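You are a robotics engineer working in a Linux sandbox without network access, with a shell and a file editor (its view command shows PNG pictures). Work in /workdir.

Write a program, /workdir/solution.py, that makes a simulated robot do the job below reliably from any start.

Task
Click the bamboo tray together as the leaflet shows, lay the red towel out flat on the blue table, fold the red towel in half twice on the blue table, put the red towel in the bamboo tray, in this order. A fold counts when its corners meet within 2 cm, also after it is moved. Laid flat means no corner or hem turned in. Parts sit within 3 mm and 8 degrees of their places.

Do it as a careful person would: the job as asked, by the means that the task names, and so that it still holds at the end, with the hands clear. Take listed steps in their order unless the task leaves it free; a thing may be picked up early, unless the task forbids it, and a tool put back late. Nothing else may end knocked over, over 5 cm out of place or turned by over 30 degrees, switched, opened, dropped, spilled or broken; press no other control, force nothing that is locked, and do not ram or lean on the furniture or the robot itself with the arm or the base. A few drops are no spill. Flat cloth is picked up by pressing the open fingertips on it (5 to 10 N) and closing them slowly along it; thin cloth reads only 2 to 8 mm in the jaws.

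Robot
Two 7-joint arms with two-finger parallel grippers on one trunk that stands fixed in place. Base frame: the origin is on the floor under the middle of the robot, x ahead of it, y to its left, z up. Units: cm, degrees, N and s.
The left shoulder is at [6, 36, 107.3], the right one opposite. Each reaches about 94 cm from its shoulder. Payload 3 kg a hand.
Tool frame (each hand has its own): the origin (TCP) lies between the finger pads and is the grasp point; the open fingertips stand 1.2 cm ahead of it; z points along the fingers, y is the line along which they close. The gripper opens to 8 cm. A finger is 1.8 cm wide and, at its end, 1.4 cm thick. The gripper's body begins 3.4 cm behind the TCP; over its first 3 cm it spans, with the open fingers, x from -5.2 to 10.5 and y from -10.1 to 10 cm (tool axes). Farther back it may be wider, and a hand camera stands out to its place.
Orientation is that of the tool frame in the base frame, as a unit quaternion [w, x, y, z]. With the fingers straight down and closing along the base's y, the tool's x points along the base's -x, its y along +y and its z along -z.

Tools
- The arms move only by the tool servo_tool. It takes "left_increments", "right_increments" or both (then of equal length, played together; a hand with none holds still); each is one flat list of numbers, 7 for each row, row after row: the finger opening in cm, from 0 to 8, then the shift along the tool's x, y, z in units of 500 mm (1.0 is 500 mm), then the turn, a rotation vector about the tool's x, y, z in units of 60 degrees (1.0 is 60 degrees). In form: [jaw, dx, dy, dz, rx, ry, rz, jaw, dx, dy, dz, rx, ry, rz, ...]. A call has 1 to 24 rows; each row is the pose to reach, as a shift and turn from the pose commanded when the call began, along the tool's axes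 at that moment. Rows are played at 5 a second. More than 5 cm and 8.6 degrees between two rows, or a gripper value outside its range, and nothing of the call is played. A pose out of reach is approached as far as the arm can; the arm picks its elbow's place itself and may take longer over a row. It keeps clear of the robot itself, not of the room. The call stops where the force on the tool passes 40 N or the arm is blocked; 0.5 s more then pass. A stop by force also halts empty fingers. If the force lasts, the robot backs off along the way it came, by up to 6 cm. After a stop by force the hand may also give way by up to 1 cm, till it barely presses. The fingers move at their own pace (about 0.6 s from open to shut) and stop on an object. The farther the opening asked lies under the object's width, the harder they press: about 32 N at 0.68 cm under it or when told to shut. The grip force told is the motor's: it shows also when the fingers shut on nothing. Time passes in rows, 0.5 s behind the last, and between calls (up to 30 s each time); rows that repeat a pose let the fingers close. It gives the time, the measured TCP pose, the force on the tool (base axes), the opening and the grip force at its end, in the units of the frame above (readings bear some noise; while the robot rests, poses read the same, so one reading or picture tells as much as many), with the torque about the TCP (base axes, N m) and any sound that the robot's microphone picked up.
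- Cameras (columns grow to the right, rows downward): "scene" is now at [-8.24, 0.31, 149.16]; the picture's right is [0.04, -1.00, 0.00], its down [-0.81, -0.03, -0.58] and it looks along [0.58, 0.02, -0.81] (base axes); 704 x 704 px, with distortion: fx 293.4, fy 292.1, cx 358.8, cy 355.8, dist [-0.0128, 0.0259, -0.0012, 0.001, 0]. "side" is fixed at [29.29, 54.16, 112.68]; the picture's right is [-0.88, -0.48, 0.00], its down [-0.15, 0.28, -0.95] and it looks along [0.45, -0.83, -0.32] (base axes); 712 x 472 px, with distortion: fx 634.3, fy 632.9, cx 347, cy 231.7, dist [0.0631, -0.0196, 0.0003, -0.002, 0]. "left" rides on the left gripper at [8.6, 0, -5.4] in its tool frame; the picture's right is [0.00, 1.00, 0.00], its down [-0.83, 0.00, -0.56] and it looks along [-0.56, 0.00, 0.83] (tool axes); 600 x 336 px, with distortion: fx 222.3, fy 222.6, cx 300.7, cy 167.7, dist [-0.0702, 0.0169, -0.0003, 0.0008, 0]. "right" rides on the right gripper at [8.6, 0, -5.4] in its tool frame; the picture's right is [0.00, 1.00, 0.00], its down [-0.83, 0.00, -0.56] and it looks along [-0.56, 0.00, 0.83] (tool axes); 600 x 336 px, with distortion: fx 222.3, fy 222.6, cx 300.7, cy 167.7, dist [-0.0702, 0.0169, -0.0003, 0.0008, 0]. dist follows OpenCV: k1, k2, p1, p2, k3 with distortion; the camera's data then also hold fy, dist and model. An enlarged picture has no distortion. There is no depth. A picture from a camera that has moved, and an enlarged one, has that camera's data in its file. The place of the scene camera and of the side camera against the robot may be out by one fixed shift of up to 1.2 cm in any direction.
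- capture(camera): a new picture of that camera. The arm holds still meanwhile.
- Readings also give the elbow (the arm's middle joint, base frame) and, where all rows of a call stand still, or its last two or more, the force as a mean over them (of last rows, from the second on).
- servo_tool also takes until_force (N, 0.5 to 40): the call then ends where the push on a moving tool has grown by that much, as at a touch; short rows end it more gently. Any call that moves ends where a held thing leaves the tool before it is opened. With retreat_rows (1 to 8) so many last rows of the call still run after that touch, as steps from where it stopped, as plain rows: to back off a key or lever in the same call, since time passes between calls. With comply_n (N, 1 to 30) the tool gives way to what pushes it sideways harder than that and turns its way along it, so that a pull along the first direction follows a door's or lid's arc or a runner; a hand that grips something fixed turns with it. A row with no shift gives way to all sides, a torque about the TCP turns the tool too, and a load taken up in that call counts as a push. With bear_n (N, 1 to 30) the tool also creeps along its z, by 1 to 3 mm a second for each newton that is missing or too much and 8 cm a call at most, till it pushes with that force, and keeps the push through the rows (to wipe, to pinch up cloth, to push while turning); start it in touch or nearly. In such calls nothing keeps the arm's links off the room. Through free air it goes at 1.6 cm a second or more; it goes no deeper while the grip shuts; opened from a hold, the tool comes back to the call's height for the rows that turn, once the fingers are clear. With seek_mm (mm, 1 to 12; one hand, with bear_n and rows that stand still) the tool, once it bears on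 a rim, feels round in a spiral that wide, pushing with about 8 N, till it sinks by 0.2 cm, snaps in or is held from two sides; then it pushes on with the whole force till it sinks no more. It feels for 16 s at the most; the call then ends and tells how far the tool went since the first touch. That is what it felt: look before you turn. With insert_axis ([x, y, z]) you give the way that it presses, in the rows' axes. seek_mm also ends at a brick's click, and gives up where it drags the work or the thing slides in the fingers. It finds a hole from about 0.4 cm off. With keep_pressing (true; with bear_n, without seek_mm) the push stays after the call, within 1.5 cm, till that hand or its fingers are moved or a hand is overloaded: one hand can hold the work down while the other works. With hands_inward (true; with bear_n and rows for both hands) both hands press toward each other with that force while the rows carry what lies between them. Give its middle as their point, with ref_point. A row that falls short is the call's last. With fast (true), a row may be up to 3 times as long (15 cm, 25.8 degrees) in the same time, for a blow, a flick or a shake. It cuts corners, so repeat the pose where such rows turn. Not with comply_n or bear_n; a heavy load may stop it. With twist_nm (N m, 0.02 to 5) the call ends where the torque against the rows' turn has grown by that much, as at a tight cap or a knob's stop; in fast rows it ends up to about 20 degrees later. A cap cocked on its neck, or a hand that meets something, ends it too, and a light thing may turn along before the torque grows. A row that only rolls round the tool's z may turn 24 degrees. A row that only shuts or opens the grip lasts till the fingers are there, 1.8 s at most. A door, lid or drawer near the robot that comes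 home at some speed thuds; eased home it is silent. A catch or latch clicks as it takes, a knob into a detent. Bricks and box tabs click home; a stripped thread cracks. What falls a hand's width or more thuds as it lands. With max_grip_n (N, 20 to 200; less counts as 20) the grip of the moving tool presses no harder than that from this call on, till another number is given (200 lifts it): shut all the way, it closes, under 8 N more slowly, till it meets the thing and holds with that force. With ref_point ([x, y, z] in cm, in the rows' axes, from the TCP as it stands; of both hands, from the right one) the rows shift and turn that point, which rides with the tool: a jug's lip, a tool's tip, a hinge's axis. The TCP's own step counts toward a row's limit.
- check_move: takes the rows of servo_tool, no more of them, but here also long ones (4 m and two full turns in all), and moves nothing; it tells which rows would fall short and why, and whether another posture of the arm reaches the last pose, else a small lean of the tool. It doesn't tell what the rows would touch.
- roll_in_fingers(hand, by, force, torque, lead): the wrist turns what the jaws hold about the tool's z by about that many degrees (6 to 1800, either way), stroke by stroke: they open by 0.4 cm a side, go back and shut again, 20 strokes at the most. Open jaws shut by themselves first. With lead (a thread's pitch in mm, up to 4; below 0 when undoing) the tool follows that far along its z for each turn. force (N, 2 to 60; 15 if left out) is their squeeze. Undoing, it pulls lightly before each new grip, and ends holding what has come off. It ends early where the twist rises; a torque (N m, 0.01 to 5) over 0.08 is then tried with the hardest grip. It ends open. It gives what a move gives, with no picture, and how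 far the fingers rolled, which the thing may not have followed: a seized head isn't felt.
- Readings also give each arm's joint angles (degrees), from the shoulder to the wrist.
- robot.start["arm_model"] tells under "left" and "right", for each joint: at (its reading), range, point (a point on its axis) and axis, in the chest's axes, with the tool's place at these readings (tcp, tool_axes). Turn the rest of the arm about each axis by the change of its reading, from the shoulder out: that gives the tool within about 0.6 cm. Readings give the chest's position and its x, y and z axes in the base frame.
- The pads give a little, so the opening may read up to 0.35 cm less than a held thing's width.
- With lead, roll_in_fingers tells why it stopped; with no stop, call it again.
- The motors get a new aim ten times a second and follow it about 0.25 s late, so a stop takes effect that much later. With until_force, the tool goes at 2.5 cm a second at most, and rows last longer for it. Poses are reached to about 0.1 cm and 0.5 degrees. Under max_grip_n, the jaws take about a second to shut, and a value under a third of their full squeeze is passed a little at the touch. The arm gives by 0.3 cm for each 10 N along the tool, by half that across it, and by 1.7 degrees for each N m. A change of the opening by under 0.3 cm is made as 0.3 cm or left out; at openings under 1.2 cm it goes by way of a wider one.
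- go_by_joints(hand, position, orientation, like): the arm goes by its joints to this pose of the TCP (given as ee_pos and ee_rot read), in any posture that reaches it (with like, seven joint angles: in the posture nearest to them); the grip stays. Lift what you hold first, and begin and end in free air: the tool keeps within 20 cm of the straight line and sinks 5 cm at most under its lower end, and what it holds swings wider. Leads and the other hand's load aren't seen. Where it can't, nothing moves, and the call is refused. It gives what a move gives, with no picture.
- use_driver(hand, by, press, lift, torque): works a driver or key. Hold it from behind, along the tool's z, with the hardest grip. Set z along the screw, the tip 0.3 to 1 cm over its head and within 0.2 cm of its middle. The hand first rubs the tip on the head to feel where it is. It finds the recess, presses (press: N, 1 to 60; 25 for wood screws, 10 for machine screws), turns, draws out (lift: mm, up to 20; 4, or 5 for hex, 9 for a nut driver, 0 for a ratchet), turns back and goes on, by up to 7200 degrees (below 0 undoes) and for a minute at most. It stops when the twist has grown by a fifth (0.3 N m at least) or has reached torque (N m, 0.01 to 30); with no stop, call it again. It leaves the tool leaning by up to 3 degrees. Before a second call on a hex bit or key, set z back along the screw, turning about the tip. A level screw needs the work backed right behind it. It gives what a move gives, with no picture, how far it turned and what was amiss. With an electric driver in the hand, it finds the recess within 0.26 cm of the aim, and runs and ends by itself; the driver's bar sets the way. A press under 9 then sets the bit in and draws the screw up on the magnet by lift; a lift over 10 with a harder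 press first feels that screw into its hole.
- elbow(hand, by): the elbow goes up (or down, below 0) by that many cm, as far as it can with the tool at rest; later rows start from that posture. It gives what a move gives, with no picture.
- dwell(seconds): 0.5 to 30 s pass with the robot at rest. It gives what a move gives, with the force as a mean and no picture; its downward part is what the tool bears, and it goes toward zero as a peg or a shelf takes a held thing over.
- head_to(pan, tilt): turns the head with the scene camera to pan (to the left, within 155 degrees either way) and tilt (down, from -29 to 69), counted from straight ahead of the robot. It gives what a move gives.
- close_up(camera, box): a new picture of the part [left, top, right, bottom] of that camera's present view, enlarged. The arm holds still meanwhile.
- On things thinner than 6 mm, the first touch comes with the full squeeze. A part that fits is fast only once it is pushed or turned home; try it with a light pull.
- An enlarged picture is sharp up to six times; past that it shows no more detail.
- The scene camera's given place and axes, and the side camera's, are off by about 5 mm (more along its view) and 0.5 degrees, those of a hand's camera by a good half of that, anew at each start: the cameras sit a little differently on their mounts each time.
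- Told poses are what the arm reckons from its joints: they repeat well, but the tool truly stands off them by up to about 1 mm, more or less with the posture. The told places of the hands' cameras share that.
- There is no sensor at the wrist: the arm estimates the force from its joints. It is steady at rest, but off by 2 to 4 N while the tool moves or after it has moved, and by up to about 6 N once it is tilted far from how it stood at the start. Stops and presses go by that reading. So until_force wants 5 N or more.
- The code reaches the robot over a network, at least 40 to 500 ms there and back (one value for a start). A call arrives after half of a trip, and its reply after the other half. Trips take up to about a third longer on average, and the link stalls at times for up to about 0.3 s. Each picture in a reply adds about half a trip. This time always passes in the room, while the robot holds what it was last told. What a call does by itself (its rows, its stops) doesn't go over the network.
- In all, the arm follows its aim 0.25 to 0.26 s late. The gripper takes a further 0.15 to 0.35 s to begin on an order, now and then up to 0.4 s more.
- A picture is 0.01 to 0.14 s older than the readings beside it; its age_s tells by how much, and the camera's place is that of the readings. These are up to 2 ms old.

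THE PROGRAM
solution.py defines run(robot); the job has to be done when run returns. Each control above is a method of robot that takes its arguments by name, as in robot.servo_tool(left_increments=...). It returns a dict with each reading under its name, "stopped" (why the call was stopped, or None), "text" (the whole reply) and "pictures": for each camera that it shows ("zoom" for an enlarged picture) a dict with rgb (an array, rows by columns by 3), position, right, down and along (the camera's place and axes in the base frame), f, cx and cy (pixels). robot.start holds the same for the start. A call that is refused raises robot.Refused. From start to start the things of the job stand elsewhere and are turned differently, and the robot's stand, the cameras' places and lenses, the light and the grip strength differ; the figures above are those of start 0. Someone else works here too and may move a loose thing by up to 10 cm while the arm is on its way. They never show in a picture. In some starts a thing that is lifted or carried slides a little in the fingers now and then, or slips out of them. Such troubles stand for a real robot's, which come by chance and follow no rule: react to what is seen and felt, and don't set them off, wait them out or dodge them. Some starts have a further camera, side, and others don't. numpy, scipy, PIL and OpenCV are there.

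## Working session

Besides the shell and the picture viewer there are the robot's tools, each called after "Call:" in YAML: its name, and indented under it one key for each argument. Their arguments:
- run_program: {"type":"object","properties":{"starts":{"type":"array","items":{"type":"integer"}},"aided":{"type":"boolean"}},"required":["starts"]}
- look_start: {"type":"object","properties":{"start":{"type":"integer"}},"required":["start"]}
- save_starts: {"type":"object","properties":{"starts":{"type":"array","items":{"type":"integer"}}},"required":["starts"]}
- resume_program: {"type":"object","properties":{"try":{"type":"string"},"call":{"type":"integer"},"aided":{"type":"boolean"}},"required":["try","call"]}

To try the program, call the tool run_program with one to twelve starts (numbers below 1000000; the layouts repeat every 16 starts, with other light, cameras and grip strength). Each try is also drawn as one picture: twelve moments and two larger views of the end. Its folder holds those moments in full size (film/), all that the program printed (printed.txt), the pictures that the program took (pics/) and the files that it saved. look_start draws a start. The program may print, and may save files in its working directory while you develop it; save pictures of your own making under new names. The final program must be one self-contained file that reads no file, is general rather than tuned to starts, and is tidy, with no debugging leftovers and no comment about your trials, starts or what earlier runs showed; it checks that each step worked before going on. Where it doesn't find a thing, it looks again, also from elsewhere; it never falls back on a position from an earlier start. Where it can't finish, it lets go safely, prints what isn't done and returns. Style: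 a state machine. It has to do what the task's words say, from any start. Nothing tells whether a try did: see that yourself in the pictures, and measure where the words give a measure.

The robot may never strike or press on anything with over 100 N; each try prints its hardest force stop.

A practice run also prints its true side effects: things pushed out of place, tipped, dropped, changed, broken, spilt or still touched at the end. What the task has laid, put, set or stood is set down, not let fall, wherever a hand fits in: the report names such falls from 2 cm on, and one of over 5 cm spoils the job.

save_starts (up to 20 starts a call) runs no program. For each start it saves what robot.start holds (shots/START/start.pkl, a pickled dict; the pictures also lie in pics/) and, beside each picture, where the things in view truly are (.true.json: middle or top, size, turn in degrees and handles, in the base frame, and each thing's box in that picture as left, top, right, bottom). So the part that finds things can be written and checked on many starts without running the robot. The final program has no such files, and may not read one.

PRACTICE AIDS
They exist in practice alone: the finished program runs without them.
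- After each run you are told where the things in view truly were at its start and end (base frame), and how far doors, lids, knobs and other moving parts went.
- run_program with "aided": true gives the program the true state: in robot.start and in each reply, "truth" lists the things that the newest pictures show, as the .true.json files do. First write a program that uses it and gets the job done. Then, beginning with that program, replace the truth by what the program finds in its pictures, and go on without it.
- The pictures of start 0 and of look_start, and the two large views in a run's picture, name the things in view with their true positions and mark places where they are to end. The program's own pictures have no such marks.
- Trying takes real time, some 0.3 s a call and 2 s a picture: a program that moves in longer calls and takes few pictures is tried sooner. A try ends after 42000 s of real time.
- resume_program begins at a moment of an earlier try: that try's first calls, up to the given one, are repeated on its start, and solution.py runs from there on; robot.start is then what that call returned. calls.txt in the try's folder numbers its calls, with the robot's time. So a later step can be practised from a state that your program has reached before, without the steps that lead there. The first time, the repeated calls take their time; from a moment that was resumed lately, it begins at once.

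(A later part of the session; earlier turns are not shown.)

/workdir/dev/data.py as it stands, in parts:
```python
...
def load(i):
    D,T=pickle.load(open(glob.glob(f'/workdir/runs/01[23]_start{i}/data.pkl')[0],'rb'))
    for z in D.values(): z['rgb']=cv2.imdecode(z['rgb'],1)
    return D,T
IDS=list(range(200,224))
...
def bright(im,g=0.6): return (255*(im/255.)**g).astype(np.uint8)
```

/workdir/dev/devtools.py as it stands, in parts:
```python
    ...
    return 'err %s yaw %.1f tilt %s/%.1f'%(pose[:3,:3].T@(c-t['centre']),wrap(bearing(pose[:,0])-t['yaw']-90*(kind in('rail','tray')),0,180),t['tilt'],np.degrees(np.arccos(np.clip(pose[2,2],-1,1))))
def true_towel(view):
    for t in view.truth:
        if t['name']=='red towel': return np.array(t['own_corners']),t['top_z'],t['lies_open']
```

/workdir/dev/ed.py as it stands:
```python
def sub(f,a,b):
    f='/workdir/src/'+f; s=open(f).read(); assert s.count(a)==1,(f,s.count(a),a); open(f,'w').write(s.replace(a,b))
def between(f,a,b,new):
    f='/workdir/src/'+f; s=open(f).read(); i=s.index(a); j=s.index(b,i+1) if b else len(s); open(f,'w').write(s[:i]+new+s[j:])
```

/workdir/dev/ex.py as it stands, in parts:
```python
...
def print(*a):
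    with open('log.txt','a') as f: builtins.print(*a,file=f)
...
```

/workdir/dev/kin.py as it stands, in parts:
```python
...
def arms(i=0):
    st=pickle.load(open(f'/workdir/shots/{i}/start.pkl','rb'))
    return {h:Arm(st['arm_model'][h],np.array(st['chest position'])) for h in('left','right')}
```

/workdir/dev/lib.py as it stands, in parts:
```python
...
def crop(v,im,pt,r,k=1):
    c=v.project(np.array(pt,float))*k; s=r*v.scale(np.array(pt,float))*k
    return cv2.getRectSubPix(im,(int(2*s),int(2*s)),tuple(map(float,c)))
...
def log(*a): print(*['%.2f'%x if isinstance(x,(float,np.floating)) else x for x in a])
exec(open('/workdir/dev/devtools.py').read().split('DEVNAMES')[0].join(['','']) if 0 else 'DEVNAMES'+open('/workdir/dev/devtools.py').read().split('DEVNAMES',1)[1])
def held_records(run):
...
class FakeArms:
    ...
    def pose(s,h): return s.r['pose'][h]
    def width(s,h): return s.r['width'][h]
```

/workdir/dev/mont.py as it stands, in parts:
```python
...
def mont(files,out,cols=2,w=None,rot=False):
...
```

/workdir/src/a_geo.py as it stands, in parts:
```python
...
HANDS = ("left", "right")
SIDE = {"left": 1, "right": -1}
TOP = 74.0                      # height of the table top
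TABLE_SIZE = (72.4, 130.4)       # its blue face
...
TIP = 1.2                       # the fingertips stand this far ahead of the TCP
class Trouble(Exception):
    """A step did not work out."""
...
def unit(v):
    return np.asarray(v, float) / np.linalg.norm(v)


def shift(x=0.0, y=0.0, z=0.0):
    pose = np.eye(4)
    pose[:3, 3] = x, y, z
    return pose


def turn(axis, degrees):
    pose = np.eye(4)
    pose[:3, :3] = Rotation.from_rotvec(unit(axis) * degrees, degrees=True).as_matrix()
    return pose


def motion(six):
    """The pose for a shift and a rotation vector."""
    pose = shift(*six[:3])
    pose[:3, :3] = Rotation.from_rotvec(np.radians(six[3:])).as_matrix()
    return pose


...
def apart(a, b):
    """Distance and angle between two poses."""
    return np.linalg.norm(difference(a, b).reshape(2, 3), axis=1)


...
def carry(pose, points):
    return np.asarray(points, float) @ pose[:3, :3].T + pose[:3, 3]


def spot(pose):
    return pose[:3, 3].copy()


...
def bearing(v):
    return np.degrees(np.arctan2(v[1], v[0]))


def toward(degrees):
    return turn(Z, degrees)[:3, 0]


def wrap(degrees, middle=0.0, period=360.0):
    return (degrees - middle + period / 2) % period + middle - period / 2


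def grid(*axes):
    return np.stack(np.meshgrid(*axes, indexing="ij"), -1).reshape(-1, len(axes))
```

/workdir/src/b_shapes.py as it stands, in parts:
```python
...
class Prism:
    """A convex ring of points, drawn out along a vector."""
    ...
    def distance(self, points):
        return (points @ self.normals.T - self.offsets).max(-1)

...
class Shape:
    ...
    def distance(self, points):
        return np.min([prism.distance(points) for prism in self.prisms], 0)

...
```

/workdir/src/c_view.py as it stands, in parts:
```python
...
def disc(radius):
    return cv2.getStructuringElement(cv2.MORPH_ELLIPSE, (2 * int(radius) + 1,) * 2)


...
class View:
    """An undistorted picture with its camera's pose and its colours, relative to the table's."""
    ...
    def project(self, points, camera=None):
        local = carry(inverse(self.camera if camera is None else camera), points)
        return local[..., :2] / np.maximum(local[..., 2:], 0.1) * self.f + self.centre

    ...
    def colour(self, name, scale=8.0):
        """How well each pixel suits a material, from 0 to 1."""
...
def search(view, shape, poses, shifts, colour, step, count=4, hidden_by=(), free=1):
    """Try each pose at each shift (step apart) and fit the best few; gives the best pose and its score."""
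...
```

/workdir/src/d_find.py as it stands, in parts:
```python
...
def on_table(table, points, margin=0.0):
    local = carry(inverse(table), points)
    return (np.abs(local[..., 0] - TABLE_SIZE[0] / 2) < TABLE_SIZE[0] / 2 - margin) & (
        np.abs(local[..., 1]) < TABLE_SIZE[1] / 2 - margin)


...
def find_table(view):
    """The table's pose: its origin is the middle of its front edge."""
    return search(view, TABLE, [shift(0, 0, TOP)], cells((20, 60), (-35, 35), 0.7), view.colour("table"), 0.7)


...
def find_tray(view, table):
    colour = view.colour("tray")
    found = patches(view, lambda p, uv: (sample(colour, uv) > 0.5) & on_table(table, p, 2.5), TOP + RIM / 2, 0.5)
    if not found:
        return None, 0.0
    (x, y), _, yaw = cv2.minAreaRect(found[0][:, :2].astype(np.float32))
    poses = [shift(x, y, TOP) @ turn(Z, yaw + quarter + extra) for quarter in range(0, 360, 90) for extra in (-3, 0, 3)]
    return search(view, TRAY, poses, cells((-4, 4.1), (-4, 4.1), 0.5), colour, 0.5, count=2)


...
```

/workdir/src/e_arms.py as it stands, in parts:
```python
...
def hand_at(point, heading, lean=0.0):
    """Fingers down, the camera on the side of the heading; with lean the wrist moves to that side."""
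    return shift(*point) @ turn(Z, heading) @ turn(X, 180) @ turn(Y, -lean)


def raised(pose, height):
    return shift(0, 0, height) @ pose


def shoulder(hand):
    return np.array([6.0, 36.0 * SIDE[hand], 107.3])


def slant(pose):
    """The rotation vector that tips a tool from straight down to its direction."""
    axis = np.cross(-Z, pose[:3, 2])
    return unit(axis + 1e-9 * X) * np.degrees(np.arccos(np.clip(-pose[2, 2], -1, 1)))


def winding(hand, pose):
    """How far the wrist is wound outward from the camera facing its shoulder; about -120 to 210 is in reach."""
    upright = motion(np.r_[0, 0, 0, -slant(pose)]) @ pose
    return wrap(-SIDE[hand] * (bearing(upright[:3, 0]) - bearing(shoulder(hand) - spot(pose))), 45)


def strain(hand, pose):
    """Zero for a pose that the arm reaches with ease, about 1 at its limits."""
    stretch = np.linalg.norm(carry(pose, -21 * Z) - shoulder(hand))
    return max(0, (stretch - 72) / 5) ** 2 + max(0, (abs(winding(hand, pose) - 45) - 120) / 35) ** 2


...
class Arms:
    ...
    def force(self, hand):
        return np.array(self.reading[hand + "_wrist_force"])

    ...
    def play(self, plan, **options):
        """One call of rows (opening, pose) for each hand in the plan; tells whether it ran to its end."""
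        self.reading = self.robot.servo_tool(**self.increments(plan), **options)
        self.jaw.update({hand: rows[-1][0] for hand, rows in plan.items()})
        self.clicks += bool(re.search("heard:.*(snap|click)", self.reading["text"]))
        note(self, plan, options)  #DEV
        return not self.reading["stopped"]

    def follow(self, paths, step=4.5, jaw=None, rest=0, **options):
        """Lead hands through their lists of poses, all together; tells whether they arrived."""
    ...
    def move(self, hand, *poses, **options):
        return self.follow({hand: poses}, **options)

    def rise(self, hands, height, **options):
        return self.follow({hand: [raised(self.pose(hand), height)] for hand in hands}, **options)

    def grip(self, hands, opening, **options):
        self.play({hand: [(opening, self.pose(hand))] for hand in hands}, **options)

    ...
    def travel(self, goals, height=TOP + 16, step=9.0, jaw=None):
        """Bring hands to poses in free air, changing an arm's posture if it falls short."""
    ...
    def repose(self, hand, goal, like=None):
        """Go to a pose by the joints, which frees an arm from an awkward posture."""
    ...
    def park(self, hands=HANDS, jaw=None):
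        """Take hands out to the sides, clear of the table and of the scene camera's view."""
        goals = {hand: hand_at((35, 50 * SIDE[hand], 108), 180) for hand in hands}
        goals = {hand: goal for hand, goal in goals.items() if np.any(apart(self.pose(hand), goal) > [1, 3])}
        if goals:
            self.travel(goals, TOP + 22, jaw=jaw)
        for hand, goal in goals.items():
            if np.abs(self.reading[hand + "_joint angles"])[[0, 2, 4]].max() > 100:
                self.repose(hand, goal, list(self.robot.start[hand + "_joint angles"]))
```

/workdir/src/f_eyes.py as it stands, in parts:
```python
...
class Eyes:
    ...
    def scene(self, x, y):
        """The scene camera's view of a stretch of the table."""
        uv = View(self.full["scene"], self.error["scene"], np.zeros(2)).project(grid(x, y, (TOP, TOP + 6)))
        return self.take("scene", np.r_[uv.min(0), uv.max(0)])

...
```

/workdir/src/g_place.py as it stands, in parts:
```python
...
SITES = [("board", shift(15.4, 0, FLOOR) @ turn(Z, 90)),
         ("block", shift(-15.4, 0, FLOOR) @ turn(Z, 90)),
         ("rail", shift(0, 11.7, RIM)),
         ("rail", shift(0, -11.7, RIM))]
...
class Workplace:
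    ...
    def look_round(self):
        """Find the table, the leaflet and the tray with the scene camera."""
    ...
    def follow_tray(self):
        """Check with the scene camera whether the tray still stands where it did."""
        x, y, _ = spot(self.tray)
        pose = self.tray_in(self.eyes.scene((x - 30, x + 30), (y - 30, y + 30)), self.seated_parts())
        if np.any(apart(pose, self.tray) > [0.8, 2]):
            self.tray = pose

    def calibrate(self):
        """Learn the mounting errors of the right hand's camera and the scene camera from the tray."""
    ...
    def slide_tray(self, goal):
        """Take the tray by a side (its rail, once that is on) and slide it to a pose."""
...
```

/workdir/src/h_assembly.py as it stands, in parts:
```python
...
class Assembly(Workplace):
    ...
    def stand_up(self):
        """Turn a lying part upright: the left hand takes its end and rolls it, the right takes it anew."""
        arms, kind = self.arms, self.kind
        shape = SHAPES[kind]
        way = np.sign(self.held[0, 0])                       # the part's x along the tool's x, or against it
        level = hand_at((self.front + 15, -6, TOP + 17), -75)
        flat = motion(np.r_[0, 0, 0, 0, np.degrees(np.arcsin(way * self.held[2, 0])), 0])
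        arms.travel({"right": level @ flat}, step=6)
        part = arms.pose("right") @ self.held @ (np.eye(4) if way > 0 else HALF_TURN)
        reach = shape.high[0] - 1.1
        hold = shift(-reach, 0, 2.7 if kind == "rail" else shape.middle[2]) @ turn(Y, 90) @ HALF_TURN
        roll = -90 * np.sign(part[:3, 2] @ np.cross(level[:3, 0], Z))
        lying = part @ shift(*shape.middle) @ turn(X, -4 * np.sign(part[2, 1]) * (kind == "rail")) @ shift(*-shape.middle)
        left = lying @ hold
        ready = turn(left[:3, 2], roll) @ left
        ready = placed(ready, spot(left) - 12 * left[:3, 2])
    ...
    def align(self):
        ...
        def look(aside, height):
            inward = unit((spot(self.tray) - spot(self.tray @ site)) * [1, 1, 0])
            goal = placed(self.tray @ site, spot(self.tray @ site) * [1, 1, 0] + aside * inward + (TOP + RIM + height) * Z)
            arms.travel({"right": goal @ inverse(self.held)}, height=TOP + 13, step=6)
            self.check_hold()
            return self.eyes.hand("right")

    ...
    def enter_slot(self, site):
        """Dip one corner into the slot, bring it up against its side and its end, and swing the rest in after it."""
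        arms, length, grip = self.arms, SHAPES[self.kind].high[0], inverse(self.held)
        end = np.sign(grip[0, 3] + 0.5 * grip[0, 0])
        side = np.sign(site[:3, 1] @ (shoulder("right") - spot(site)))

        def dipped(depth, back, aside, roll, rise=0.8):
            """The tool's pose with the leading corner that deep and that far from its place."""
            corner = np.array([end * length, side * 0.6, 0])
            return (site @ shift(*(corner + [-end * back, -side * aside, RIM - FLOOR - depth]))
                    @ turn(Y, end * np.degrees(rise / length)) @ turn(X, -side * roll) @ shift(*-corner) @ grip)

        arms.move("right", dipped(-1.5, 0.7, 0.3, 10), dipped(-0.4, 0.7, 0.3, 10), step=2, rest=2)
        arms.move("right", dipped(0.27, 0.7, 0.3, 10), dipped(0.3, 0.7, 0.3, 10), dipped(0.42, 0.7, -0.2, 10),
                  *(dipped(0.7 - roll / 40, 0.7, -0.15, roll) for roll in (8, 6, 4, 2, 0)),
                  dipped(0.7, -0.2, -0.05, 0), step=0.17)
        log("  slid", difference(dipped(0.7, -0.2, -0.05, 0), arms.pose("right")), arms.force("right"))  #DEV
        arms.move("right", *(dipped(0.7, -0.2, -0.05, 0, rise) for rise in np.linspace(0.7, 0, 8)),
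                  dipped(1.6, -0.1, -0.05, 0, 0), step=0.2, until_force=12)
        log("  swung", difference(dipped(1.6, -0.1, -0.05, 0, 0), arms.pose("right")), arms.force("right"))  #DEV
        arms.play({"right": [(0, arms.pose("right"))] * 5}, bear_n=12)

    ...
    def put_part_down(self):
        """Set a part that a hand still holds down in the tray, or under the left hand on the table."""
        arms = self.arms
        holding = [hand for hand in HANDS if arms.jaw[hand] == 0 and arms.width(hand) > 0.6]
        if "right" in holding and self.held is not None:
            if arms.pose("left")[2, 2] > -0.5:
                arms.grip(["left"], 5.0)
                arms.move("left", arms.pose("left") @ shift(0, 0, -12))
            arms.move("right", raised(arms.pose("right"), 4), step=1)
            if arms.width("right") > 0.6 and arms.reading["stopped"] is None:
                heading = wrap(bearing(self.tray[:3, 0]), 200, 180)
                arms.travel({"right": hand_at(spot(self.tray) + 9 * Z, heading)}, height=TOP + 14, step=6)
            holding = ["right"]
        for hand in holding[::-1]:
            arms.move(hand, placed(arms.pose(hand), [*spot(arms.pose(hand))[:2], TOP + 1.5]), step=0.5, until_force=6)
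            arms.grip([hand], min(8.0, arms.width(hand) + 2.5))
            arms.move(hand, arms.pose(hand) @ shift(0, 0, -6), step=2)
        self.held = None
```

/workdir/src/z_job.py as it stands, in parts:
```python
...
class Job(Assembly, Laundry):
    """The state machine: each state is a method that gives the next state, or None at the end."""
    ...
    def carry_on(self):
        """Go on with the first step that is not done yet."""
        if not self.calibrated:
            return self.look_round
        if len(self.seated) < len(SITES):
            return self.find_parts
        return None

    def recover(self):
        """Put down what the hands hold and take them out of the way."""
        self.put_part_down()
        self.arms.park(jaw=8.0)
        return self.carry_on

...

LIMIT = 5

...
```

View /workdir/dev/m.png

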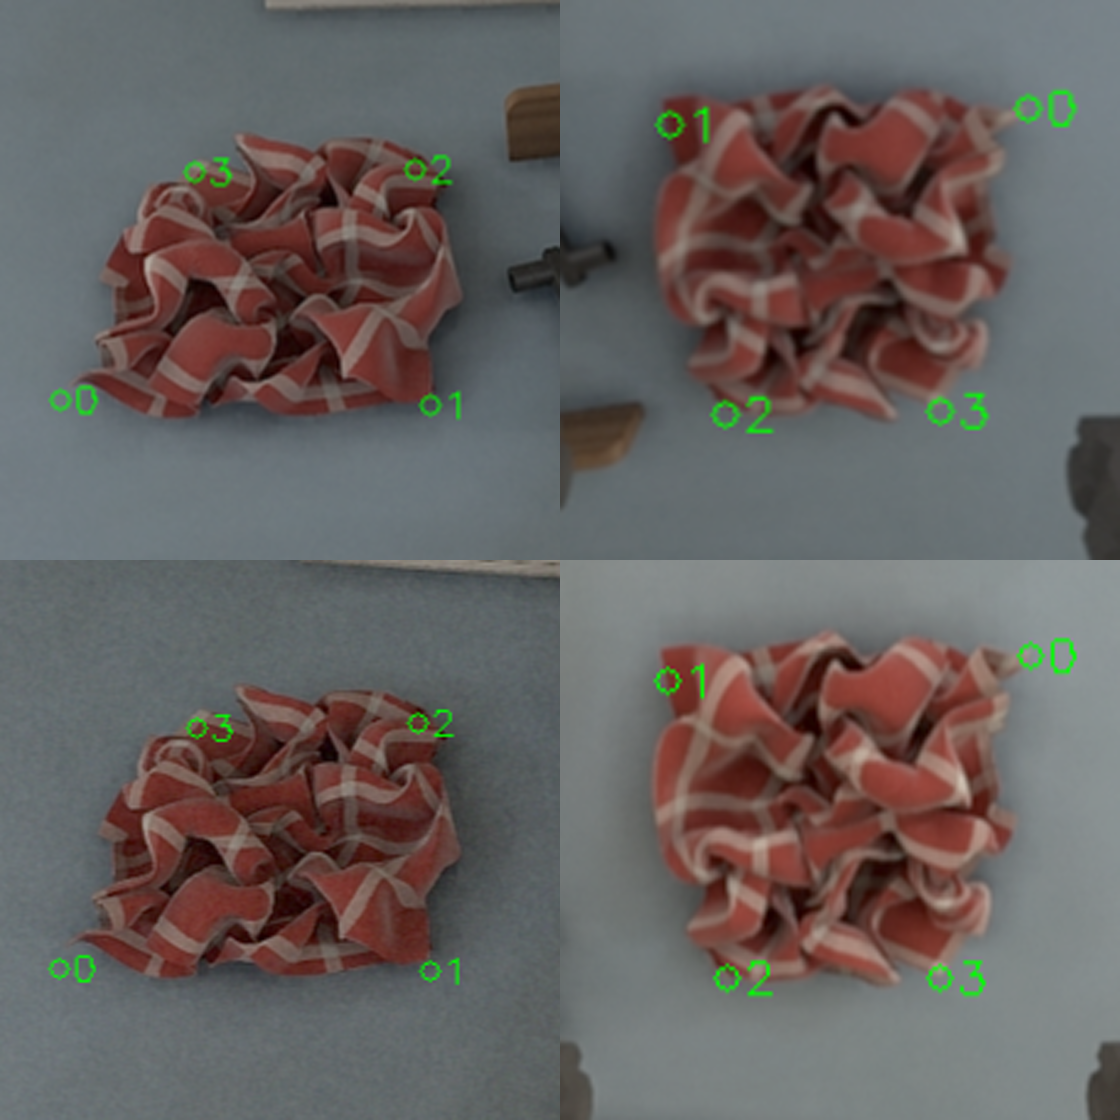

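```bash
cd /workdir/dev && cat > p1.py <<'E'
from ed import *
sub('h_assembly.py','''        arms.move("right", *(dipped(0.7, -0.2, -0.05, 0, rise) for rise in np.linspace(0.7, 0, 8)),
                  dipped(1.6, -0.1, -0.05, 0, 0), step=0.2, until_force=12)''','''        arms.move("right", *(dipped(0.7, max(-0.5, 0.6 * rise - 0.68), -0.05, 0, rise) for rise in np.linspace(0.7, 0, 8)),
                  dipped(1.6, -0.45, -0.05, 0, 0), step=0.2, until_force=12)''')
sub('h_assembly.py','arms.travel({"right": level @ flat}, step=6)','arms.travel({"right": level @ flat}, step=4.5)')
sub('h_assembly.py','height=TOP + 13, step=6)','height=TOP + 13, step=4.5)')
sub('h_assembly.py','height=TOP + 14, step=6)','height=TOP + 14, step=4.5)')
sub('e_arms.py','''            if np.abs(self.reading[hand + "_joint angles"])[[0, 2, 4]].max() > 100:
''','''            pass
''')
between('e_arms.py','        goals = {hand: hand_at((35, 50',None,'''        goals = {hand: hand_at((35, 50 * SIDE[hand], 108), 180) for hand in hands}
        away = {hand: goal for hand, goal in goals.items() if np.any(apart(self.pose(hand), goal) > [1, 3])}
        if away:
            self.travel(away, TOP + 22, jaw=jaw)
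        for hand, goal in goals.items():
            easy = np.array([27, -42, 0, 155, 0, 67, 26]) * [SIDE[hand], 1, 1, 1, 1, 1, SIDE[hand]]
            if SIDE[hand] * self.reading[hand + "_elbow"][1] < 27 or np.abs(self.reading[hand + "_joint angles"] - easy).max() > 60:
                log("  elbow", hand, self.reading[hand + "_elbow"], self.reading[hand + "_joint angles"])  #DEV
                self.repose(hand, goal, easy.tolist())
''')
sub('e_arms.py','''    stretch = np.linalg.norm(carry(pose, -21 * Z) - shoulder(hand))
    return max(0, (stretch - 72) / 5) ** 2 + max(0, (abs(winding(hand, pose) - 45) - 120) / 35) ** 2''','''    stretch = np.linalg.norm(carry(pose, -21 * Z) - shoulder(hand))
    return (max(0, stretch - 72, 31 - stretch) / 5) ** 2 + max(0, (abs(winding(hand, pose) - 45) - 120) / 35) ** 2''')
sub('e_arms.py','''def raised(pose, height):''','''def tips_at(point, heading, lean=np.zeros(3)):
    """The fingertips at a point; lean is a level vector, in degrees, along which the wrist leans over."""
    return motion(np.r_[point, np.cross(Z, lean)]) @ hand_at(TIP * Z, heading)


def tips(pose):
    return carry(pose, TIP * Z)


def raised(pose, height):''')
s=open('/workdir/src/d_find.py').read()
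s+='''

class Outline:
    """The towel as it shows from above: its area, its four outermost corners in turn and how it fills them."""

    def __init__(self, view, table, height=TOP, step=0.25):
        xs, ys = np.arange(table[0, 3] - 12, table[0, 3] + 72, step), np.arange(-85, 85, step)
        points = grid(xs, ys, [height]).reshape(len(xs), len(ys), 3)
        uv = view.project(points).astype(np.float32)
        red, blue = (cv2.remap(view.colour(name).astype(np.float32), uv, None, cv2.INTER_LINEAR) > 0.5
                     for name in ("towel", "table"))
        red = cv2.morphologyEx(red.astype(np.uint8), cv2.MORPH_OPEN, disc(1))
        hem = (cv2.dilate(red, disc(1.3 / step)) > 0) & ~blue & on_table(table, points, 0.4)
        mask = cv2.morphologyEx(red | hem, cv2.MORPH_CLOSE, disc(0.8 / step))
        rims, _ = cv2.findContours(mask, cv2.RETR_EXTERNAL, cv2.CHAIN_APPROX_NONE)
        rim = max(rims, key=cv2.contourArea, default=None)
        if rim is None or cv2.contourArea(rim) * step ** 2 < 60:
            raise Trouble("the towel is not in sight")
        self.cloth = points[cv2.drawContours(0 * mask, [rim], 0, 1, -1) > 0]
        self.rim = points[rim[:, 0, 1], rim[:, 0, 0]]
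        self.area = len(self.cloth) * step ** 2
        yaw = wrap(cv2.minAreaRect(self.rim[:, :2].astype(np.float32))[2], 0, 90)
        self.corners = np.array([self.rim[np.argmax(self.rim @ toward(yaw + way))] for way in (135, 225, 315, 45)])
        self.sides = np.linalg.norm(np.roll(self.corners, -1, 0) - self.corners, axis=1)
        within = np.linalg.norm(self.cloth - self.corners[:, None], axis=2) < 7
        self.flaws = np.abs(within.sum(1) * step ** 2 - 43)
        self.dent = -Prism(self.corners - Z * 50, Z * 100).distance(self.rim).min()
'''
open('/workdir/src/d_find.py','w').write(s)
E
python3 p1.py && cat > t21.py <<'E'
from lib import *
ims=[]
for s in IDS:
    D,T=load(s); TT=(T if isinstance(T,list) else T['towel'])
    v=View(D['wide'],np.zeros(6)); table,_=find_table(v)
    v=View(D['towel'],np.zeros(6),v.tint); t=[t for t in TT if t['name']=='red towel'][0]
    o=Outline(v,table); C=np.array(t['own_corners'])
    print(s,s%16,t['lies_open'],'%.3f'%(o.area/35.4/49.9),o.sides,np.linalg.norm(np.roll(C,-1,0)-C,axis=1),o.flaws,'%.1f'%o.dent)
    if s in (208,209,213,222,210,203):
        im=bright(v.rgb[...,::-1].astype(np.uint8),.7).copy()
        for p in v.project(o.rim[::3]): cv2.circle(im,tuple(p.astype(int)),0,(0,255,0),1)
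        for p in v.project(o.corners): cv2.circle(im,tuple(p.astype(int)),4,(0,255,255),1)
        ims.append(crop(v,im,C.mean(0),34))
mont(ims,'m.png',3,480)
E
python3 t21.py
```

```text
200 8 1.0 1.079 [50.82 35.77 50.88 35.53] [35.07 50.04 35.41 49.91] [2.94 0.31 1.5  2.06] 0.7
201 9 0.23 0.239 [20.08 20.9  16.77 16.03] [19.86 19.04 14.11 20.77] [ 4.5   0.25 14.5  14.38] 1.0
202 10 0.23 0.237 [20.08 18.76 18.29 15.78] [19.97 19.04 14.11 20.89] [ 4.88  0.12 15.44 13.56] 0.9
203 11 0.23 0.236 [19.79 20.68 16.57 16.02] [19.86 19.04 14.11 20.77] [ 5.12  2.12 14.31 13.88] 1.0
204 12 1.0 1.022 [49.34 35.2  49.89 35.11] [35.02 49.97 35.39 49.46] [1.25 1.81 3.62 2.12] 1.3
205 13 0.23 0.234 [19.83 19.54 13.04 21.29] [19.97 19.06 14.01 20.89] [ 4.5   0.69 15.    4.62] 1.1
206 14 1.0 1.021 [49.7  34.12 50.34 34.93] [32.39 49.93 35.5  49.02] [2.31 0.44 4.   1.56] 1.8
207 15 0.23 0.246 [20.06 19.26 18.56 16.27] [19.97 19.04 14.11 20.89] [ 5.62  0.06 15.38 13.38] 0.9
208 0 1.0 1.029 [49.93 35.54 49.11 34.59] [34.88 49.37 35.46 49.99] [3.5  0.94 5.69 2.  ] 0.9
209 1 1.0 1.031 [49.73 35.15 50.56 35.51] [35.5  49.21 35.53 50.01] [0.38 0.31 7.62 1.81] 1.4
210 2 1.0 1.038 [50.01 35.5  50.   35.  ] [35.4 49.8 35.5 50. ] [2.38 0.19 3.88 1.25] 1.0
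211 3 1.0 1.017 [49.48 34.28 50.57 35.05] [34.93 49.92 35.48 49.74] [0.69 0.94 3.25 2.81] 1.8
212 4 0.23 0.235 [19.83 19.54 17.86 15.77] [19.86 19.04 14.11 20.77] [ 4.    0.25 15.12 12.88] 1.1
213 5 1.0 1.016 [49.11 35.24 50.68 34.39] [35.01 49.86 35.47 49.71] [4.5  3.12 5.44 1.12] 1.7
214 6 0.23 0.238 [19.79 20.68 16.87 15.76] [19.97 19.06 14.01 20.89] [ 6.44  0.75 14.25 14.19] 0.6
215 7 0.23 0.225 [19.31 19.83 17.02 15.27] [19.97 19.04 14.11 20.89] [ 5.12  1.94 12.25 14.12] 0.8
216 8 1.0 1.062 [50.21 35.47 50.39 35.77] [35.1  49.94 35.48 50.04] [0.56 1.12 1.62 2.  ] 0.7
217 9 0.23 0.238 [20.29 20.65 17.06 16.03] [19.86 19.04 14.11 20.77] [ 1.31  0.38 13.31 13.44] 1.2
218 10 0.23 0.236 [19.58 19.26 18.08 15.78] [19.97 19.04 14.11 20.89] [ 3.94  1.69 15.56 13.81] 0.9
219 11 0.23 0.236 [19.79 20.1  12.21 21.77] [19.97 19.04 14.11 20.89] [ 5.44  0.12 13.19  4.88] 0.9
220 12 1.0 1.055 [49.81 36.78 50.68 35.74] [35.02 49.97 35.39 49.46] [1.31 1.12 9.44 2.  ] 1.3
221 13 0.23 0.235 [20.04 20.1  17.26 15.78] [19.97 19.06 14.01 20.89] [ 3.19  1.   13.19 14.62] 1.0
222 14 1.0 1.040 [50.39 34.14 50.44 35.49] [32.39 49.93 35.5  49.02] [1.75 0.06 2.   2.12] 1.5
223 15 0.23 0.246 [20.08 20.82 17.47 16.28] [19.97 19.04 14.11 20.89] [ 4.    0.5  14.88 12.69] 0.9
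```

View /workdir/dev/m.png

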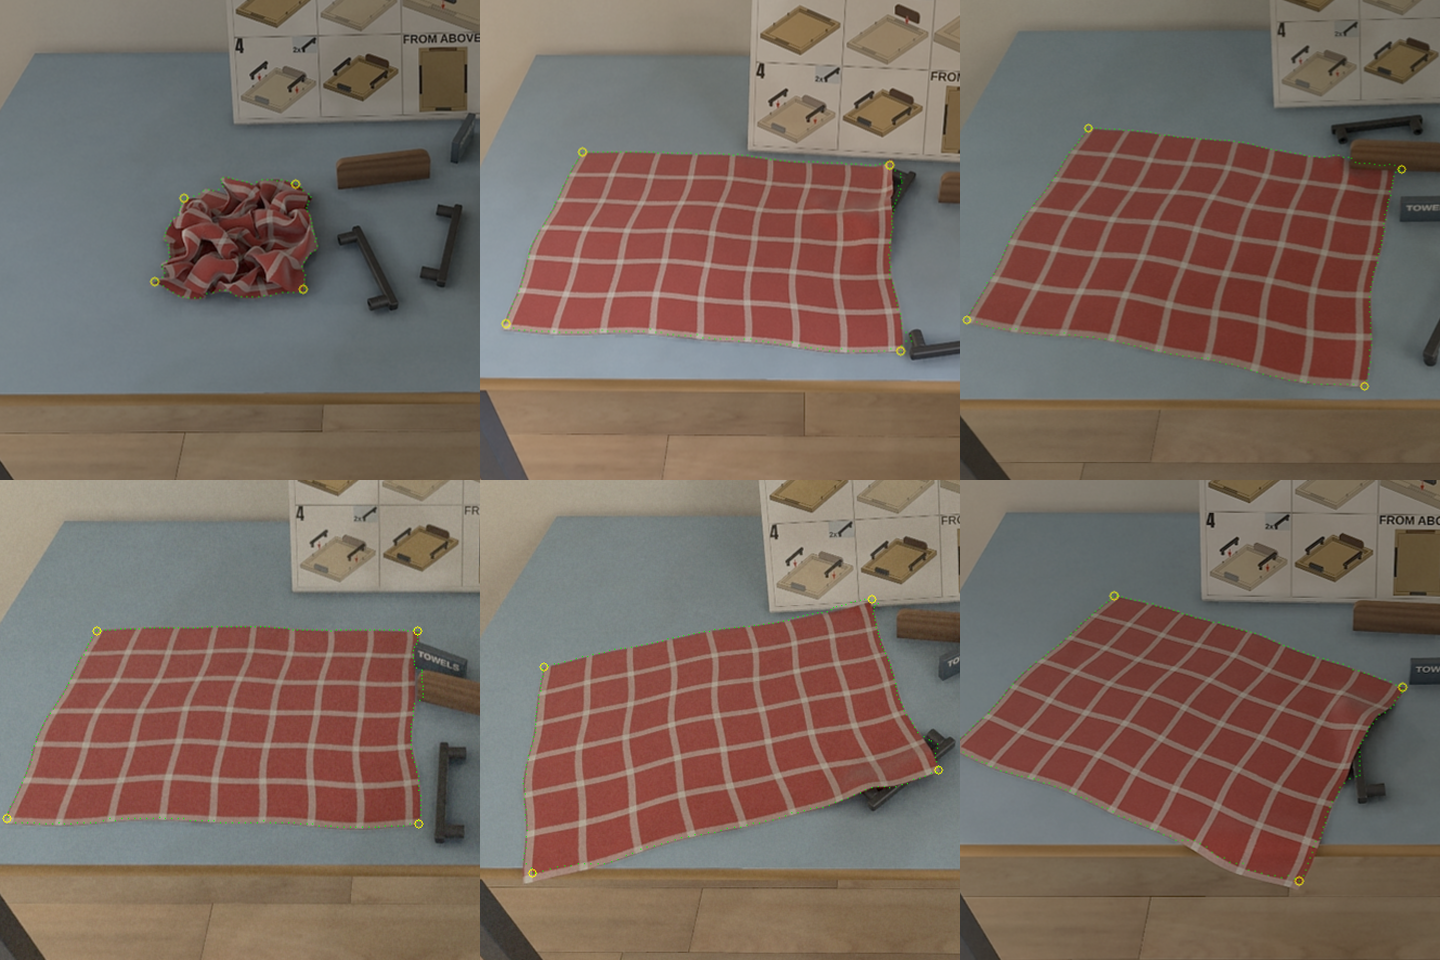

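```bash
cd /workdir/dev && cat > ../src/i_towel.py <<'E'


# ---------------------------------------------------------------- the towel

LENGTH, WIDTH = 49.9, 35.4      # of the towel
LOW = TOP + 0.7                 # fingertips just above flat cloth
PINCH = 4.5                     # opening of the fingers for a pinch
OVERHANG = 2.0                  # so much cloth beyond the table's edge lets a finger get under it
SCOOP = 45                      # lean of the hands that take cloth at the table's edge
OUTWARD, ACROSS, ALONG = (0, 180), (90, 90), (180, 180)


class Hold(collections.namedtuple("Hold", "middle way span headings lean")):
    """Both hands on the towel: the middle between their fingertips, the bearing and the distance from the
    right hand to the left, their cameras' headings counted from that bearing, and the lean of their wrists."""

    def pose(self, hand):
        point = self.middle + SIDE[hand] * self.span / 2 * toward(self.way)
        return tips_at(point, self.way + self.headings[HANDS.index(hand)], self.lean)

    def poses(self):
        return {hand: self.pose(hand) for hand in HANDS}

    def strain(self):
        return sum(strain(hand, self.pose(hand)) for hand in HANDS)

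    def at(self, x=None, y=None, z=None, **changes):
        middle = [old if new is None else new for old, new in zip(self.middle, (x, y, z))]
        return self._replace(middle=np.array(middle), **changes)

    def towards(self, other, count=4):
        """Holds that lead evenly to another one."""
        return [Hold(*(np.add(a, np.subtract(b, a) * k / count) for a, b in zip(self, other)))
                for k in range(1, count + 1)]


def easiest(hold):
    """A pinch that leans about the fingers' closing line, no more than the reach asks for."""
    side = toward(hold.way + hold.headings[0])
    return min((hold.at(z=LOW + abs(lean) / 65, lean=lean * side) for lean in (0, 8, -8, 15, -15, 21, -21)),
               key=lambda option: option.strain() + np.linalg.norm(option.lean) / 100)


class Laundry(Workplace):
    """The states that lay the towel flat, fold it and put it in the tray."""

    towel = None                # its outline at the last look
    folds = 0

    @property
    def middle(self):
        """Where, along the table, both hands reach the towel best."""
        return 0.73 * self.front - 21

    def see_towel(self):
        self.arms.park(jaw=PINCH)
        view = self.eyes.scene((self.front - 8, self.front + 58), (self.middle - 45, self.middle + 65))
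        self.towel = Outline(view, self.table)
        log("  towel", view.n, self.towel.area / LENGTH / WIDTH, self.towel.sides, self.towel.flaws, self.towel.dent)  #DEV
        log("   seen", self.towel.corners[:, :2].ravel(), "true", *true_towel(view))  #DEV
        return self.towel

    def lead(self, *holds, step=3.0, **options):
        """Carry the towel through holds."""
        arrived = self.arms.follow({hand: [hold.pose(hand) for hold in holds] for hand in HANDS}, step, **options)
        if any(self.arms.jaw[hand] == 0 and self.arms.width(hand) < 0.1 for hand in HANDS):
            raise Trouble("the towel has slipped out of the fingers")
        if not arrived and "until_force" not in options:
            raise Trouble("the hands do not get through with the towel")

    def pinch(self, goals, slack=None):
        """Press open fingertips on the cloth, push it together by the slack, and shut them."""
        arms = self.arms
        arms.travel({hand: raised(goal, 7) for hand, goal in goals.items()}, jaw=PINCH)
        waiting = dict(goals)
        for _ in range(3):
            arms.follow({hand: [goal] for hand, goal in waiting.items()}, step=3)
            pushed = {hand: shift(*(slack[hand] if slack else ())) @ arms.pose(hand) for hand in waiting}
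            arms.play({hand: [(PINCH, arms.pose(hand))] * 3 + [(opening, pushed[hand]) for opening in (PINCH, 2.5, 0)]
                       for hand in waiting}, bear_n=8)
            log("  pinch", [(h, tips(arms.pose(h)), arms.width(h)) for h in waiting])  #DEV
            waiting = {hand: goal for hand, goal in waiting.items() if arms.width(hand) < 0.1}
            if not waiting:
                return
            arms.follow({hand: [raised(goal, 2)] * 5 for hand, goal in waiting.items()}, jaw=PINCH)
        raise Trouble("the towel does not come up in the fingers")

    def let_go(self, hands, way):
        """Open a little and stroke the pinched ridge out along the way the cloth was drawn."""
        self.arms.grip(hands, 1.6)
        self.arms.follow({hand: [shift(*(4 * way + 0.5 * Z)) @ self.arms.pose(hand)] for hand in hands}, step=1.5)
        self.arms.rise(hands, 12)

    def draw_towel_aside(self):
        """Draw the towel to the left by its left edge, to bare what lies under it."""
        cloth = self.see_towel().cloth
        strip = cloth[(np.abs(cloth[:, 0] - np.median(cloth[:, 0])) < 3) & on_table(self.table, cloth, 1)]
        if strip[:, 1].min() > self.table[1, 3] + 20 or strip[:, 1].max() > self.table[1, 3] + 62:
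            raise Trouble(f"the {self.kind} is not in sight")
        goal = tips_at((strip[:, 0].mean(), strip[:, 1].max() - 3.5, LOW), 180)
        self.pinch({"left": goal})
        self.arms.move("left", raised(goal, 0.6), shift(0, 11, 0.6) @ goal, shift(0, 12, 0) @ goal, step=2.5)
        self.let_go(["left"], Y)
        return self.find_parts

    def tray_square(self, y):
        """The tray's pose near the table's front with its length along it, reached by the least turn."""
        return shift(self.front + 14.5, y, TOP) @ turn(Z, wrap(90, bearing(self.tray[:3, 0]), 180))

    def bring_tray(self, y):
        """Slide the tray to such a pose unless it stands there; tells whether it did."""
        self.arms.park()
        self.follow_tray()
        there = np.all(apart(self.tray, self.tray_square(y)) < [1.5, 3])
        if not there:
            self.slide_tray(self.tray_square(y))
        return there

    def clear_table(self):
        """Move the tray to the right, out of the towel's way."""
        self.bring_tray(max(self.table[1, 3] - TABLE_SIZE[1] / 2 + 18, self.middle - 52))
        return self.judge_towel

    def lies_flat(self):
        towel = self.towel
        sides = np.roll(towel.sides, np.argmax(towel.sides) % 2) - [LENGTH, WIDTH] * 2
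        return (np.all(np.abs(sides) < 1.7) and towel.flaws.max() < 6.5 and towel.dent < 1.7
                and towel.area > 0.97 * LENGTH * WIDTH and on_table(self.table, towel.rim, 0.3).all())

    def lies_folded(self):
        """Whether the outline is that of the folds made so far, with its front over the table's edge."""
        towel, depth = self.towel, WIDTH / self.folds
        size = np.ptp(towel.rim[:, :2], axis=0) - [depth, LENGTH / 2]
        log("  folded?", size, towel.area / (depth * LENGTH / 2), self.front - towel.rim[:, 0].max() + depth)  #DEV
        return np.all(np.abs(size) < 3) and towel.area > 0.85 * depth * LENGTH / 2

    def judge_towel(self):
        """Go on from how the towel lies."""
        self.see_towel()
        if self.folds and self.lies_folded():
            return self.fold_again if self.folds == 1 else self.stow
        self.folds = 0
        return self.fold if self.lies_flat() and self.crease_hold().strain() < 0.5 else self.spread

    def corner_holds(self):
        """The ways to take the towel by two neighbouring corners, each with its cost."""
        towel = self.towel
        usable = towel.cloth[on_table(self.table, towel.cloth, 3)]
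        for a, b in itertools.permutations(range(4), 2):
            if (a - b) % 2 == 0:
                continue
            edge = towel.corners[a] - towel.corners[b]
            inward = np.cross(Z, unit(edge)) * np.sign(np.cross(Z, edge) @ (towel.cloth.mean(0) - towel.corners[a]))
            roomy = np.linalg.norm(edge) > 33
            along, across = (V.along, V.across) if roomy else (2.0, 3.0)
            wanted = [towel.corners[k] + inward * across + side * along * unit(edge) for k, side in ((a, -1), (b, 1))]
            left, right = (point if on_table(self.table, point, 0.5) else
                           usable[np.linalg.norm(usable - point, axis=1).argmin()] for point in wanted)
            hold = easiest(Hold((left + right) / 2, wrap(bearing(left - right), 90), np.linalg.norm(left - right),
                                ACROSS if roomy else OUTWARD, 0 * X))
            cost = (4 * hold.strain() + (abs(hold.way - 90) / 110) ** 4 + 9 * (hold.span < 12)
                    - (np.linalg.norm(edge) + 5 * abs(unit(edge)[0])) / 3
                    + min(towel.flaws[a], 15) / 10 + min(towel.flaws[b], 15) / 10
                    + np.linalg.norm([left, right] - np.array(wanted)) / 2)
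            yield cost, hold

    def spread(self):
        """Lift the towel by two corners, draw them apart and lay it down toward the robot."""
        arms = self.arms
        cost, hold = min(self.corner_holds(), key=lambda item: item[0])
        log("  corners", cost, hold)  #DEV
        slack = PINCH / 2 * (hold.headings == ACROSS)
        self.pinch(hold.poses(), {hand: -SIDE[hand] * slack * toward(hold.way) for hand in HANDS})
        hold = hold.at(z=TOP + 12, span=hold.span - 2 * slack - 1)
        high = hold.at(self.front + 26, self.middle + 5 + V.dy, TOP + 37, way=90, lean=-30 * X)
        self.lead(hold, *hold.towards(high))
        self.lead(high.at(span=LENGTH - 3), step=1.0, until_force=6)
        high = high.at(self.front + 42, span=np.linalg.norm(tips(arms.pose("left")) - tips(arms.pose("right"))) - V.ease,
                       lean=-42 * X)
        log("  stretched", high.span, arms.width("left"), arms.width("right"), arms.force("left"), arms.force("right"))  #DEV
        self.lead(high, rest=4)
        low = high.at(self.front + 6.5, z=LOW + 0.6, lean=-8 * X)
        self.lead(*high.towards(low), low.at(self.front + 3.5, lean=0 * X), step=2.5)
        low = low.at(self.front + 3.5, z=LOW, lean=0 * X)
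        if hold.headings == OUTWARD:
            self.let_go(HANDS, -X)
        else:
            V.release(self, low)
        return self.judge_towel

    def crease_hold(self):
        """The hold at both ends of the flat towel's short middle line."""
        towel, first = self.towel, np.argmax(self.towel.sides) % 2
        ends = [(towel.corners[k] + towel.corners[(k + 1) % 4]) / 2 for k in (first, first + 2)]
        right, left = sorted((towel.rim[np.linalg.norm(towel.rim - end, axis=1).argmin()] for end in ends),
                             key=lambda end: end @ toward(20))
        way = bearing(left - right)
        return Hold((left + right) / 2 + (LOW + 0.25 - TOP) * Z, way, np.linalg.norm(left - right) - 5, ALONG, -16 * toward(way))

    def fold(self):
        """Lift the towel by its short middle line till both halves hang, and lay them down sideways."""
        hold = self.crease_hold()
        self.pinch(hold.poses())
        hold = hold.at(z=TOP + 26.5)
        high = hold.at(self.front - OVERHANG + WIDTH / 2, self.middle + 19, way=0, lean=-16 * X - 8 * Y)
        self.lead(hold)
        self.lead(*hold.towards(high))
        self.lead(high.at(y=self.middle - 10.5, z=LOW + 0.1), high.at(y=self.middle - 12.5, z=LOW + 0.1))
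        self.let_go(HANDS, -Y)
        self.folds = 1
        return self.judge_towel

    def scoop(self):
        """Get a finger of each hand under the cloth that overhangs the table, and shut the other down on it."""
        arms, (left, right) = self.arms, self.towel.corners[:2, 1]
        across, opening = turn(Y, -SCOOP)[:3, 0], 5.0

        def under(x, z, opening=opening):
            return Hold(np.array([self.front + x, (left + right) / 2, TOP + z]) + across * opening / 2, 90,
                        left - right - 4.6, OUTWARD, -SCOOP * X)

        clear = min(-3.2, self.towel.rim[:, 0].min() - self.front - 1.2)
        arms.travel(under(clear, 16).at(lean=0 * X).poses(), jaw=opening)
        arms.follow({hand: [pose] for hand, pose in under(clear, 12).poses().items()})
        for hand, like in zip(HANDS, ([25, 0, 12, 160, -120, 30, 63], [8, 20, 40, 140, -103, 45, 46])):
            log("  posture", hand, np.round(arms.reading[hand + "_joint angles"]), apart(arms.pose(hand), under(clear, 12).pose(hand)))  #DEV
            if V.like: arms.repose(hand, under(clear, 12).pose(hand), like)
        self.lead(under(clear, -2.6), under(-0.5, -2.6), under(-0.4, 0.2), under(0.8, 0.9), step=1.5)
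        V.peek(self)  #DEV
        openings = [*np.arange(opening - 0.8, 1.25, -0.8), 0, 0, 0]
        arms.play({hand: [(now, under(0.8, 0.9, before).pose(hand)) for before, now in zip([opening] + openings, openings)]
                   for hand in HANDS})
        log("  clamped", [(arms.width(h), arms.force(h)) for h in HANDS])  #DEV
        V.peek(self)  #DEV
        hold = under(0, 5, 0)
        self.lead(hold)
        return hold

    def fold_again(self):
        """Take the front edge, hang the back edge over the table's edge, and fold the one onto the other."""
        taken = self.front + 0.8 - (self.towel.corners[2:, 0].mean() - WIDTH)
        free, x = WIDTH - taken, self.front
        hold = self.scoop()
        up = hold.at(x + 3, z=TOP + free + 2.5, lean=-10 * X)
        self.lead(up)
        self.lead(up.at(x - 4.5, lean=0 * X), step=1.5, rest=3)
        out = hold.at(x - OVERHANG + free - V.out, z=TOP + 6, lean=0 * X)
        self.lead(out.at(x - 4.5, z=TOP + free - 5), out.at(x + 5, z=TOP + free - 6), out.at(x + 19, z=TOP + 19), out, step=2.5)
        log("  out", taken, *true_towel(self.eyes.scene((x - 8, x + 36), (self.middle - 22, self.middle + 22))))  #DEV
        end = x - OVERHANG + taken + V.back
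        self.lead(hold.at(x - OVERHANG + WIDTH / 2, z=TOP + free - WIDTH / 2 - 0.4, lean=-SCOOP / 2 * X),
                  hold.at(end + 3, z=TOP + 4.5), hold.at(end, z=TOP + 1.7), step=2.5)
        self.arms.grip(HANDS, 1.3)
        self.lead(hold.at(end - 4, z=TOP + 4.5), hold.at(end - 4, z=TOP + 14), step=1.5)
        self.folds = 2
        return self.judge_towel

    def stow(self):
        """Bring the tray up, take the folded towel by its open edges and lay it in."""
        if not self.bring_tray(self.towel.corners[:2, 1].mean() - 32.5):
            return self.judge_towel
        hold, (x, y, _) = self.scoop(), spot(self.tray)
        high = hold.at(z=TOP + 24, lean=-20 * X)
        self.lead(high, high.at(x + 10, y), rest=4)
        low = high.at(x - 4.5, y, TOP + 2.4, lean=-2 * X)
        self.lead(high.at(x + 10, y, TOP + 17.5), low, step=2)
        self.arms.grip(HANDS, 1.6)
        self.lead(low.at(x - 7.3), low.at(x - 7.3, z=TOP + 14), step=1.5)
        self.see_towel()
        return None

    def put_towel_down(self):
        """Lower cloth that a hand still holds onto the table, and let go of it."""
        arms = self.arms
        holding = [hand for hand in HANDS if arms.jaw[hand] == 0 and arms.width(hand) >= 0.1]
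        arms.follow({hand: [raised(arms.pose(hand), 6)] for hand in HANDS}, step=3)
        if holding:
            now = np.mean([tips(arms.pose(hand)) for hand in holding], 0)
            for goal in ([self.front + 24, self.middle + 8, max(now[2], TOP + 26)], [self.front + 12, self.middle + 8, TOP + 3]):
                paths = {hand: [motion(np.r_[tips(pose) + goal - now, -slant(pose)]) @ shift(*-tips(pose)) @ pose]
                         for hand in holding for pose in [arms.pose(hand)]}
                arms.follow(paths, step=3)
                now = np.array(goal)
            arms.grip(holding, PINCH)
            arms.rise(holding, 12)
E
cat > p2.py <<'E'
from ed import *
sub('d_find.py','''        self.cloth = points[''','''        self.cloth = points[''')
sub('z_job.py','''        return None

    def recover''','''        return self.clear_table

    def recover''')
sub('z_job.py','''        self.put_part_down()
''','''        if len(self.seated) < len(SITES):
            self.put_part_down()
        else:
            self.put_towel_down()
''')
sub('z_job.py','LIMIT = 5','LIMIT = 9')
E
python3 p2.py
python3 - <<'E'
s=open('/workdir/dev/devtools.py').read()
s=s[:s.index('def true_towel')]+'''def true_towel(view):
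    for t in view.truth:
        if t['name']=='red towel': return np.array(t['own_corners']).ravel().round(1).tolist(),t['top_z'],t['lies_open']
    return ()
def start_no(robot):
    import re
    m=re.search(r'start(\\d+)',os.getcwd()); return int(m.group(1)) if m else -1
class V:
    along=3.2; across=1.2; dy=0; ease=0.5; like=True; out=1.0; back=1.0
    @staticmethod
    def peek(job): pass
    @staticmethod
    def release(job,low):
        job.arms.follow({h:[low.pose(h)] for h in HANDS})
        job.arms.grip(HANDS,3.0); job.lead(low.at(span=low.span+8),low.at(span=low.span+8,z=TOP+12),step=1.5)
'''
open('/workdir/dev/devtools.py','w').write(s)
E
cat build.py; grep -n "def start_id" -A8 *.py | head -14
```

```text
"""build.py [final] [extra dev files...]"""
import sys,glob,re
a=sys.argv[1:]; src=''.join(open(f).read() for f in sorted(glob.glob('/workdir/src/[a-z]_*.py')))
if a[:1]==['final']: src=''.join(l for l in src.splitlines(True) if '#DEV' not in l)
else: src+='\n'+''.join(open('/workdir/dev/'+f).read()+'\n' for f in ['devtools.py']+a)
compile(src,'solution.py','exec'); open('/workdir/solution.py','w').write(src)
mkexp.py:6:src+='\nIDS=%r\ndef start_id(robot):\n    v=np.array(robot.start["left_ee_pos"]+robot.start["right_ee_pos"])\n    return min(IDS,key=lambda k:np.abs(v-IDS[k]).sum())\n'%ids
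mkexp.py-7-open('/workdir/solution.py','w').write(src)
```

```bash
cd /workdir/dev && python3 - <<'E'
import pickle,glob
ids={}
for f in glob.glob('/workdir/shots/*/start.pkl'):
    i=int(f.split('/')[-2])
    if i<200:
        s=pickle.load(open(f,'rb')); ids[i]=list(s['left_ee_pos'])+list(s['right_ee_pos'])
open('ids.py','w').write('IDS=%r\ndef start_id(robot):\n    v=np.array(list(robot.start["left_ee_pos"])+list(robot.start["right_ee_pos"]))\n    return min(IDS,key=lambda k:np.abs(v-IDS[k]).sum())\n'%ids)
print(sorted(ids))
E
cat > x2.py <<'E'
def r_wipe(job,low):
    job.lead(low); job.arms.grip(HANDS,3.0); job.lead(low.at(span=low.span+9),low.at(span=low.span+9,z=TOP+12),step=1.5)
def r_press(job,low):
    a=job.arms; job.lead(low)
    a.play({h:[(0,low.pose(h))]*3+[(o,low.at(span=low.span+s).pose(h)) for o,s in((1.5,1),(3,2.5),(4.5,4),(4.5,5.5),(4.5,6.5))] for h in HANDS},bear_n=5)
    a.rise(HANDS,12,step=2)
def r_open(job,low):
    job.lead(low.at(z=LOW+.5)); job.arms.grip(HANDS,4.5); job.arms.rise(HANDS,12,step=2)
def r_diag(job,low):
    job.lead(low.at(z=LOW-.2)); job.arms.grip(HANDS,1.3); w=low.at(low.middle[0]-2,span=low.span+11,z=LOW-.2); job.lead(w,w.at(z=TOP+12),step=1.5)
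def run(robot):
    import time
    t=time.time(); i=start_id(robot); k=i//16
    V.release=[r_wipe,r_press,r_open,r_diag][k%4]; V.along,V.across=[(3.2,1.2),(2.2,1.2),(3.2,2.2)][k//4]
    V.dy=12; log('start',i,V.release.__name__,V.along,V.across)
    job=Job(robot)
    try:
        job.look_round(); job.calibrate(); job.see_towel()
        for _ in range(2):
            try: job.spread()
            except Trouble as e: log('TROUBLE',e); job.put_towel_down()
            job.see_towel(); log('FLAT',job.lies_flat())
    except Exception as e: log(traceback.format_exc()[-700:])
    log('END real',time.time()-t,'cpu',time.process_time())
E
cd .. && python3 dev/build.py ids.py x2.py
```

```text
[0, 1, 2, 3, 4, 5, 6, 7, 8, 9, 10, 11, 12, 13, 14, 15, 16, 17, 18, 19, 20, 21, 22, 23, 24, 25, 26, 27, 28, 29, 30, 31, 32, 34, 36, 40, 48, 50, 52, 56, 64, 66, 68, 72, 80, 82, 84, 88, 98, 100, 114, 116, 130, 132, 146, 148, 162, 164, 178, 180]
```

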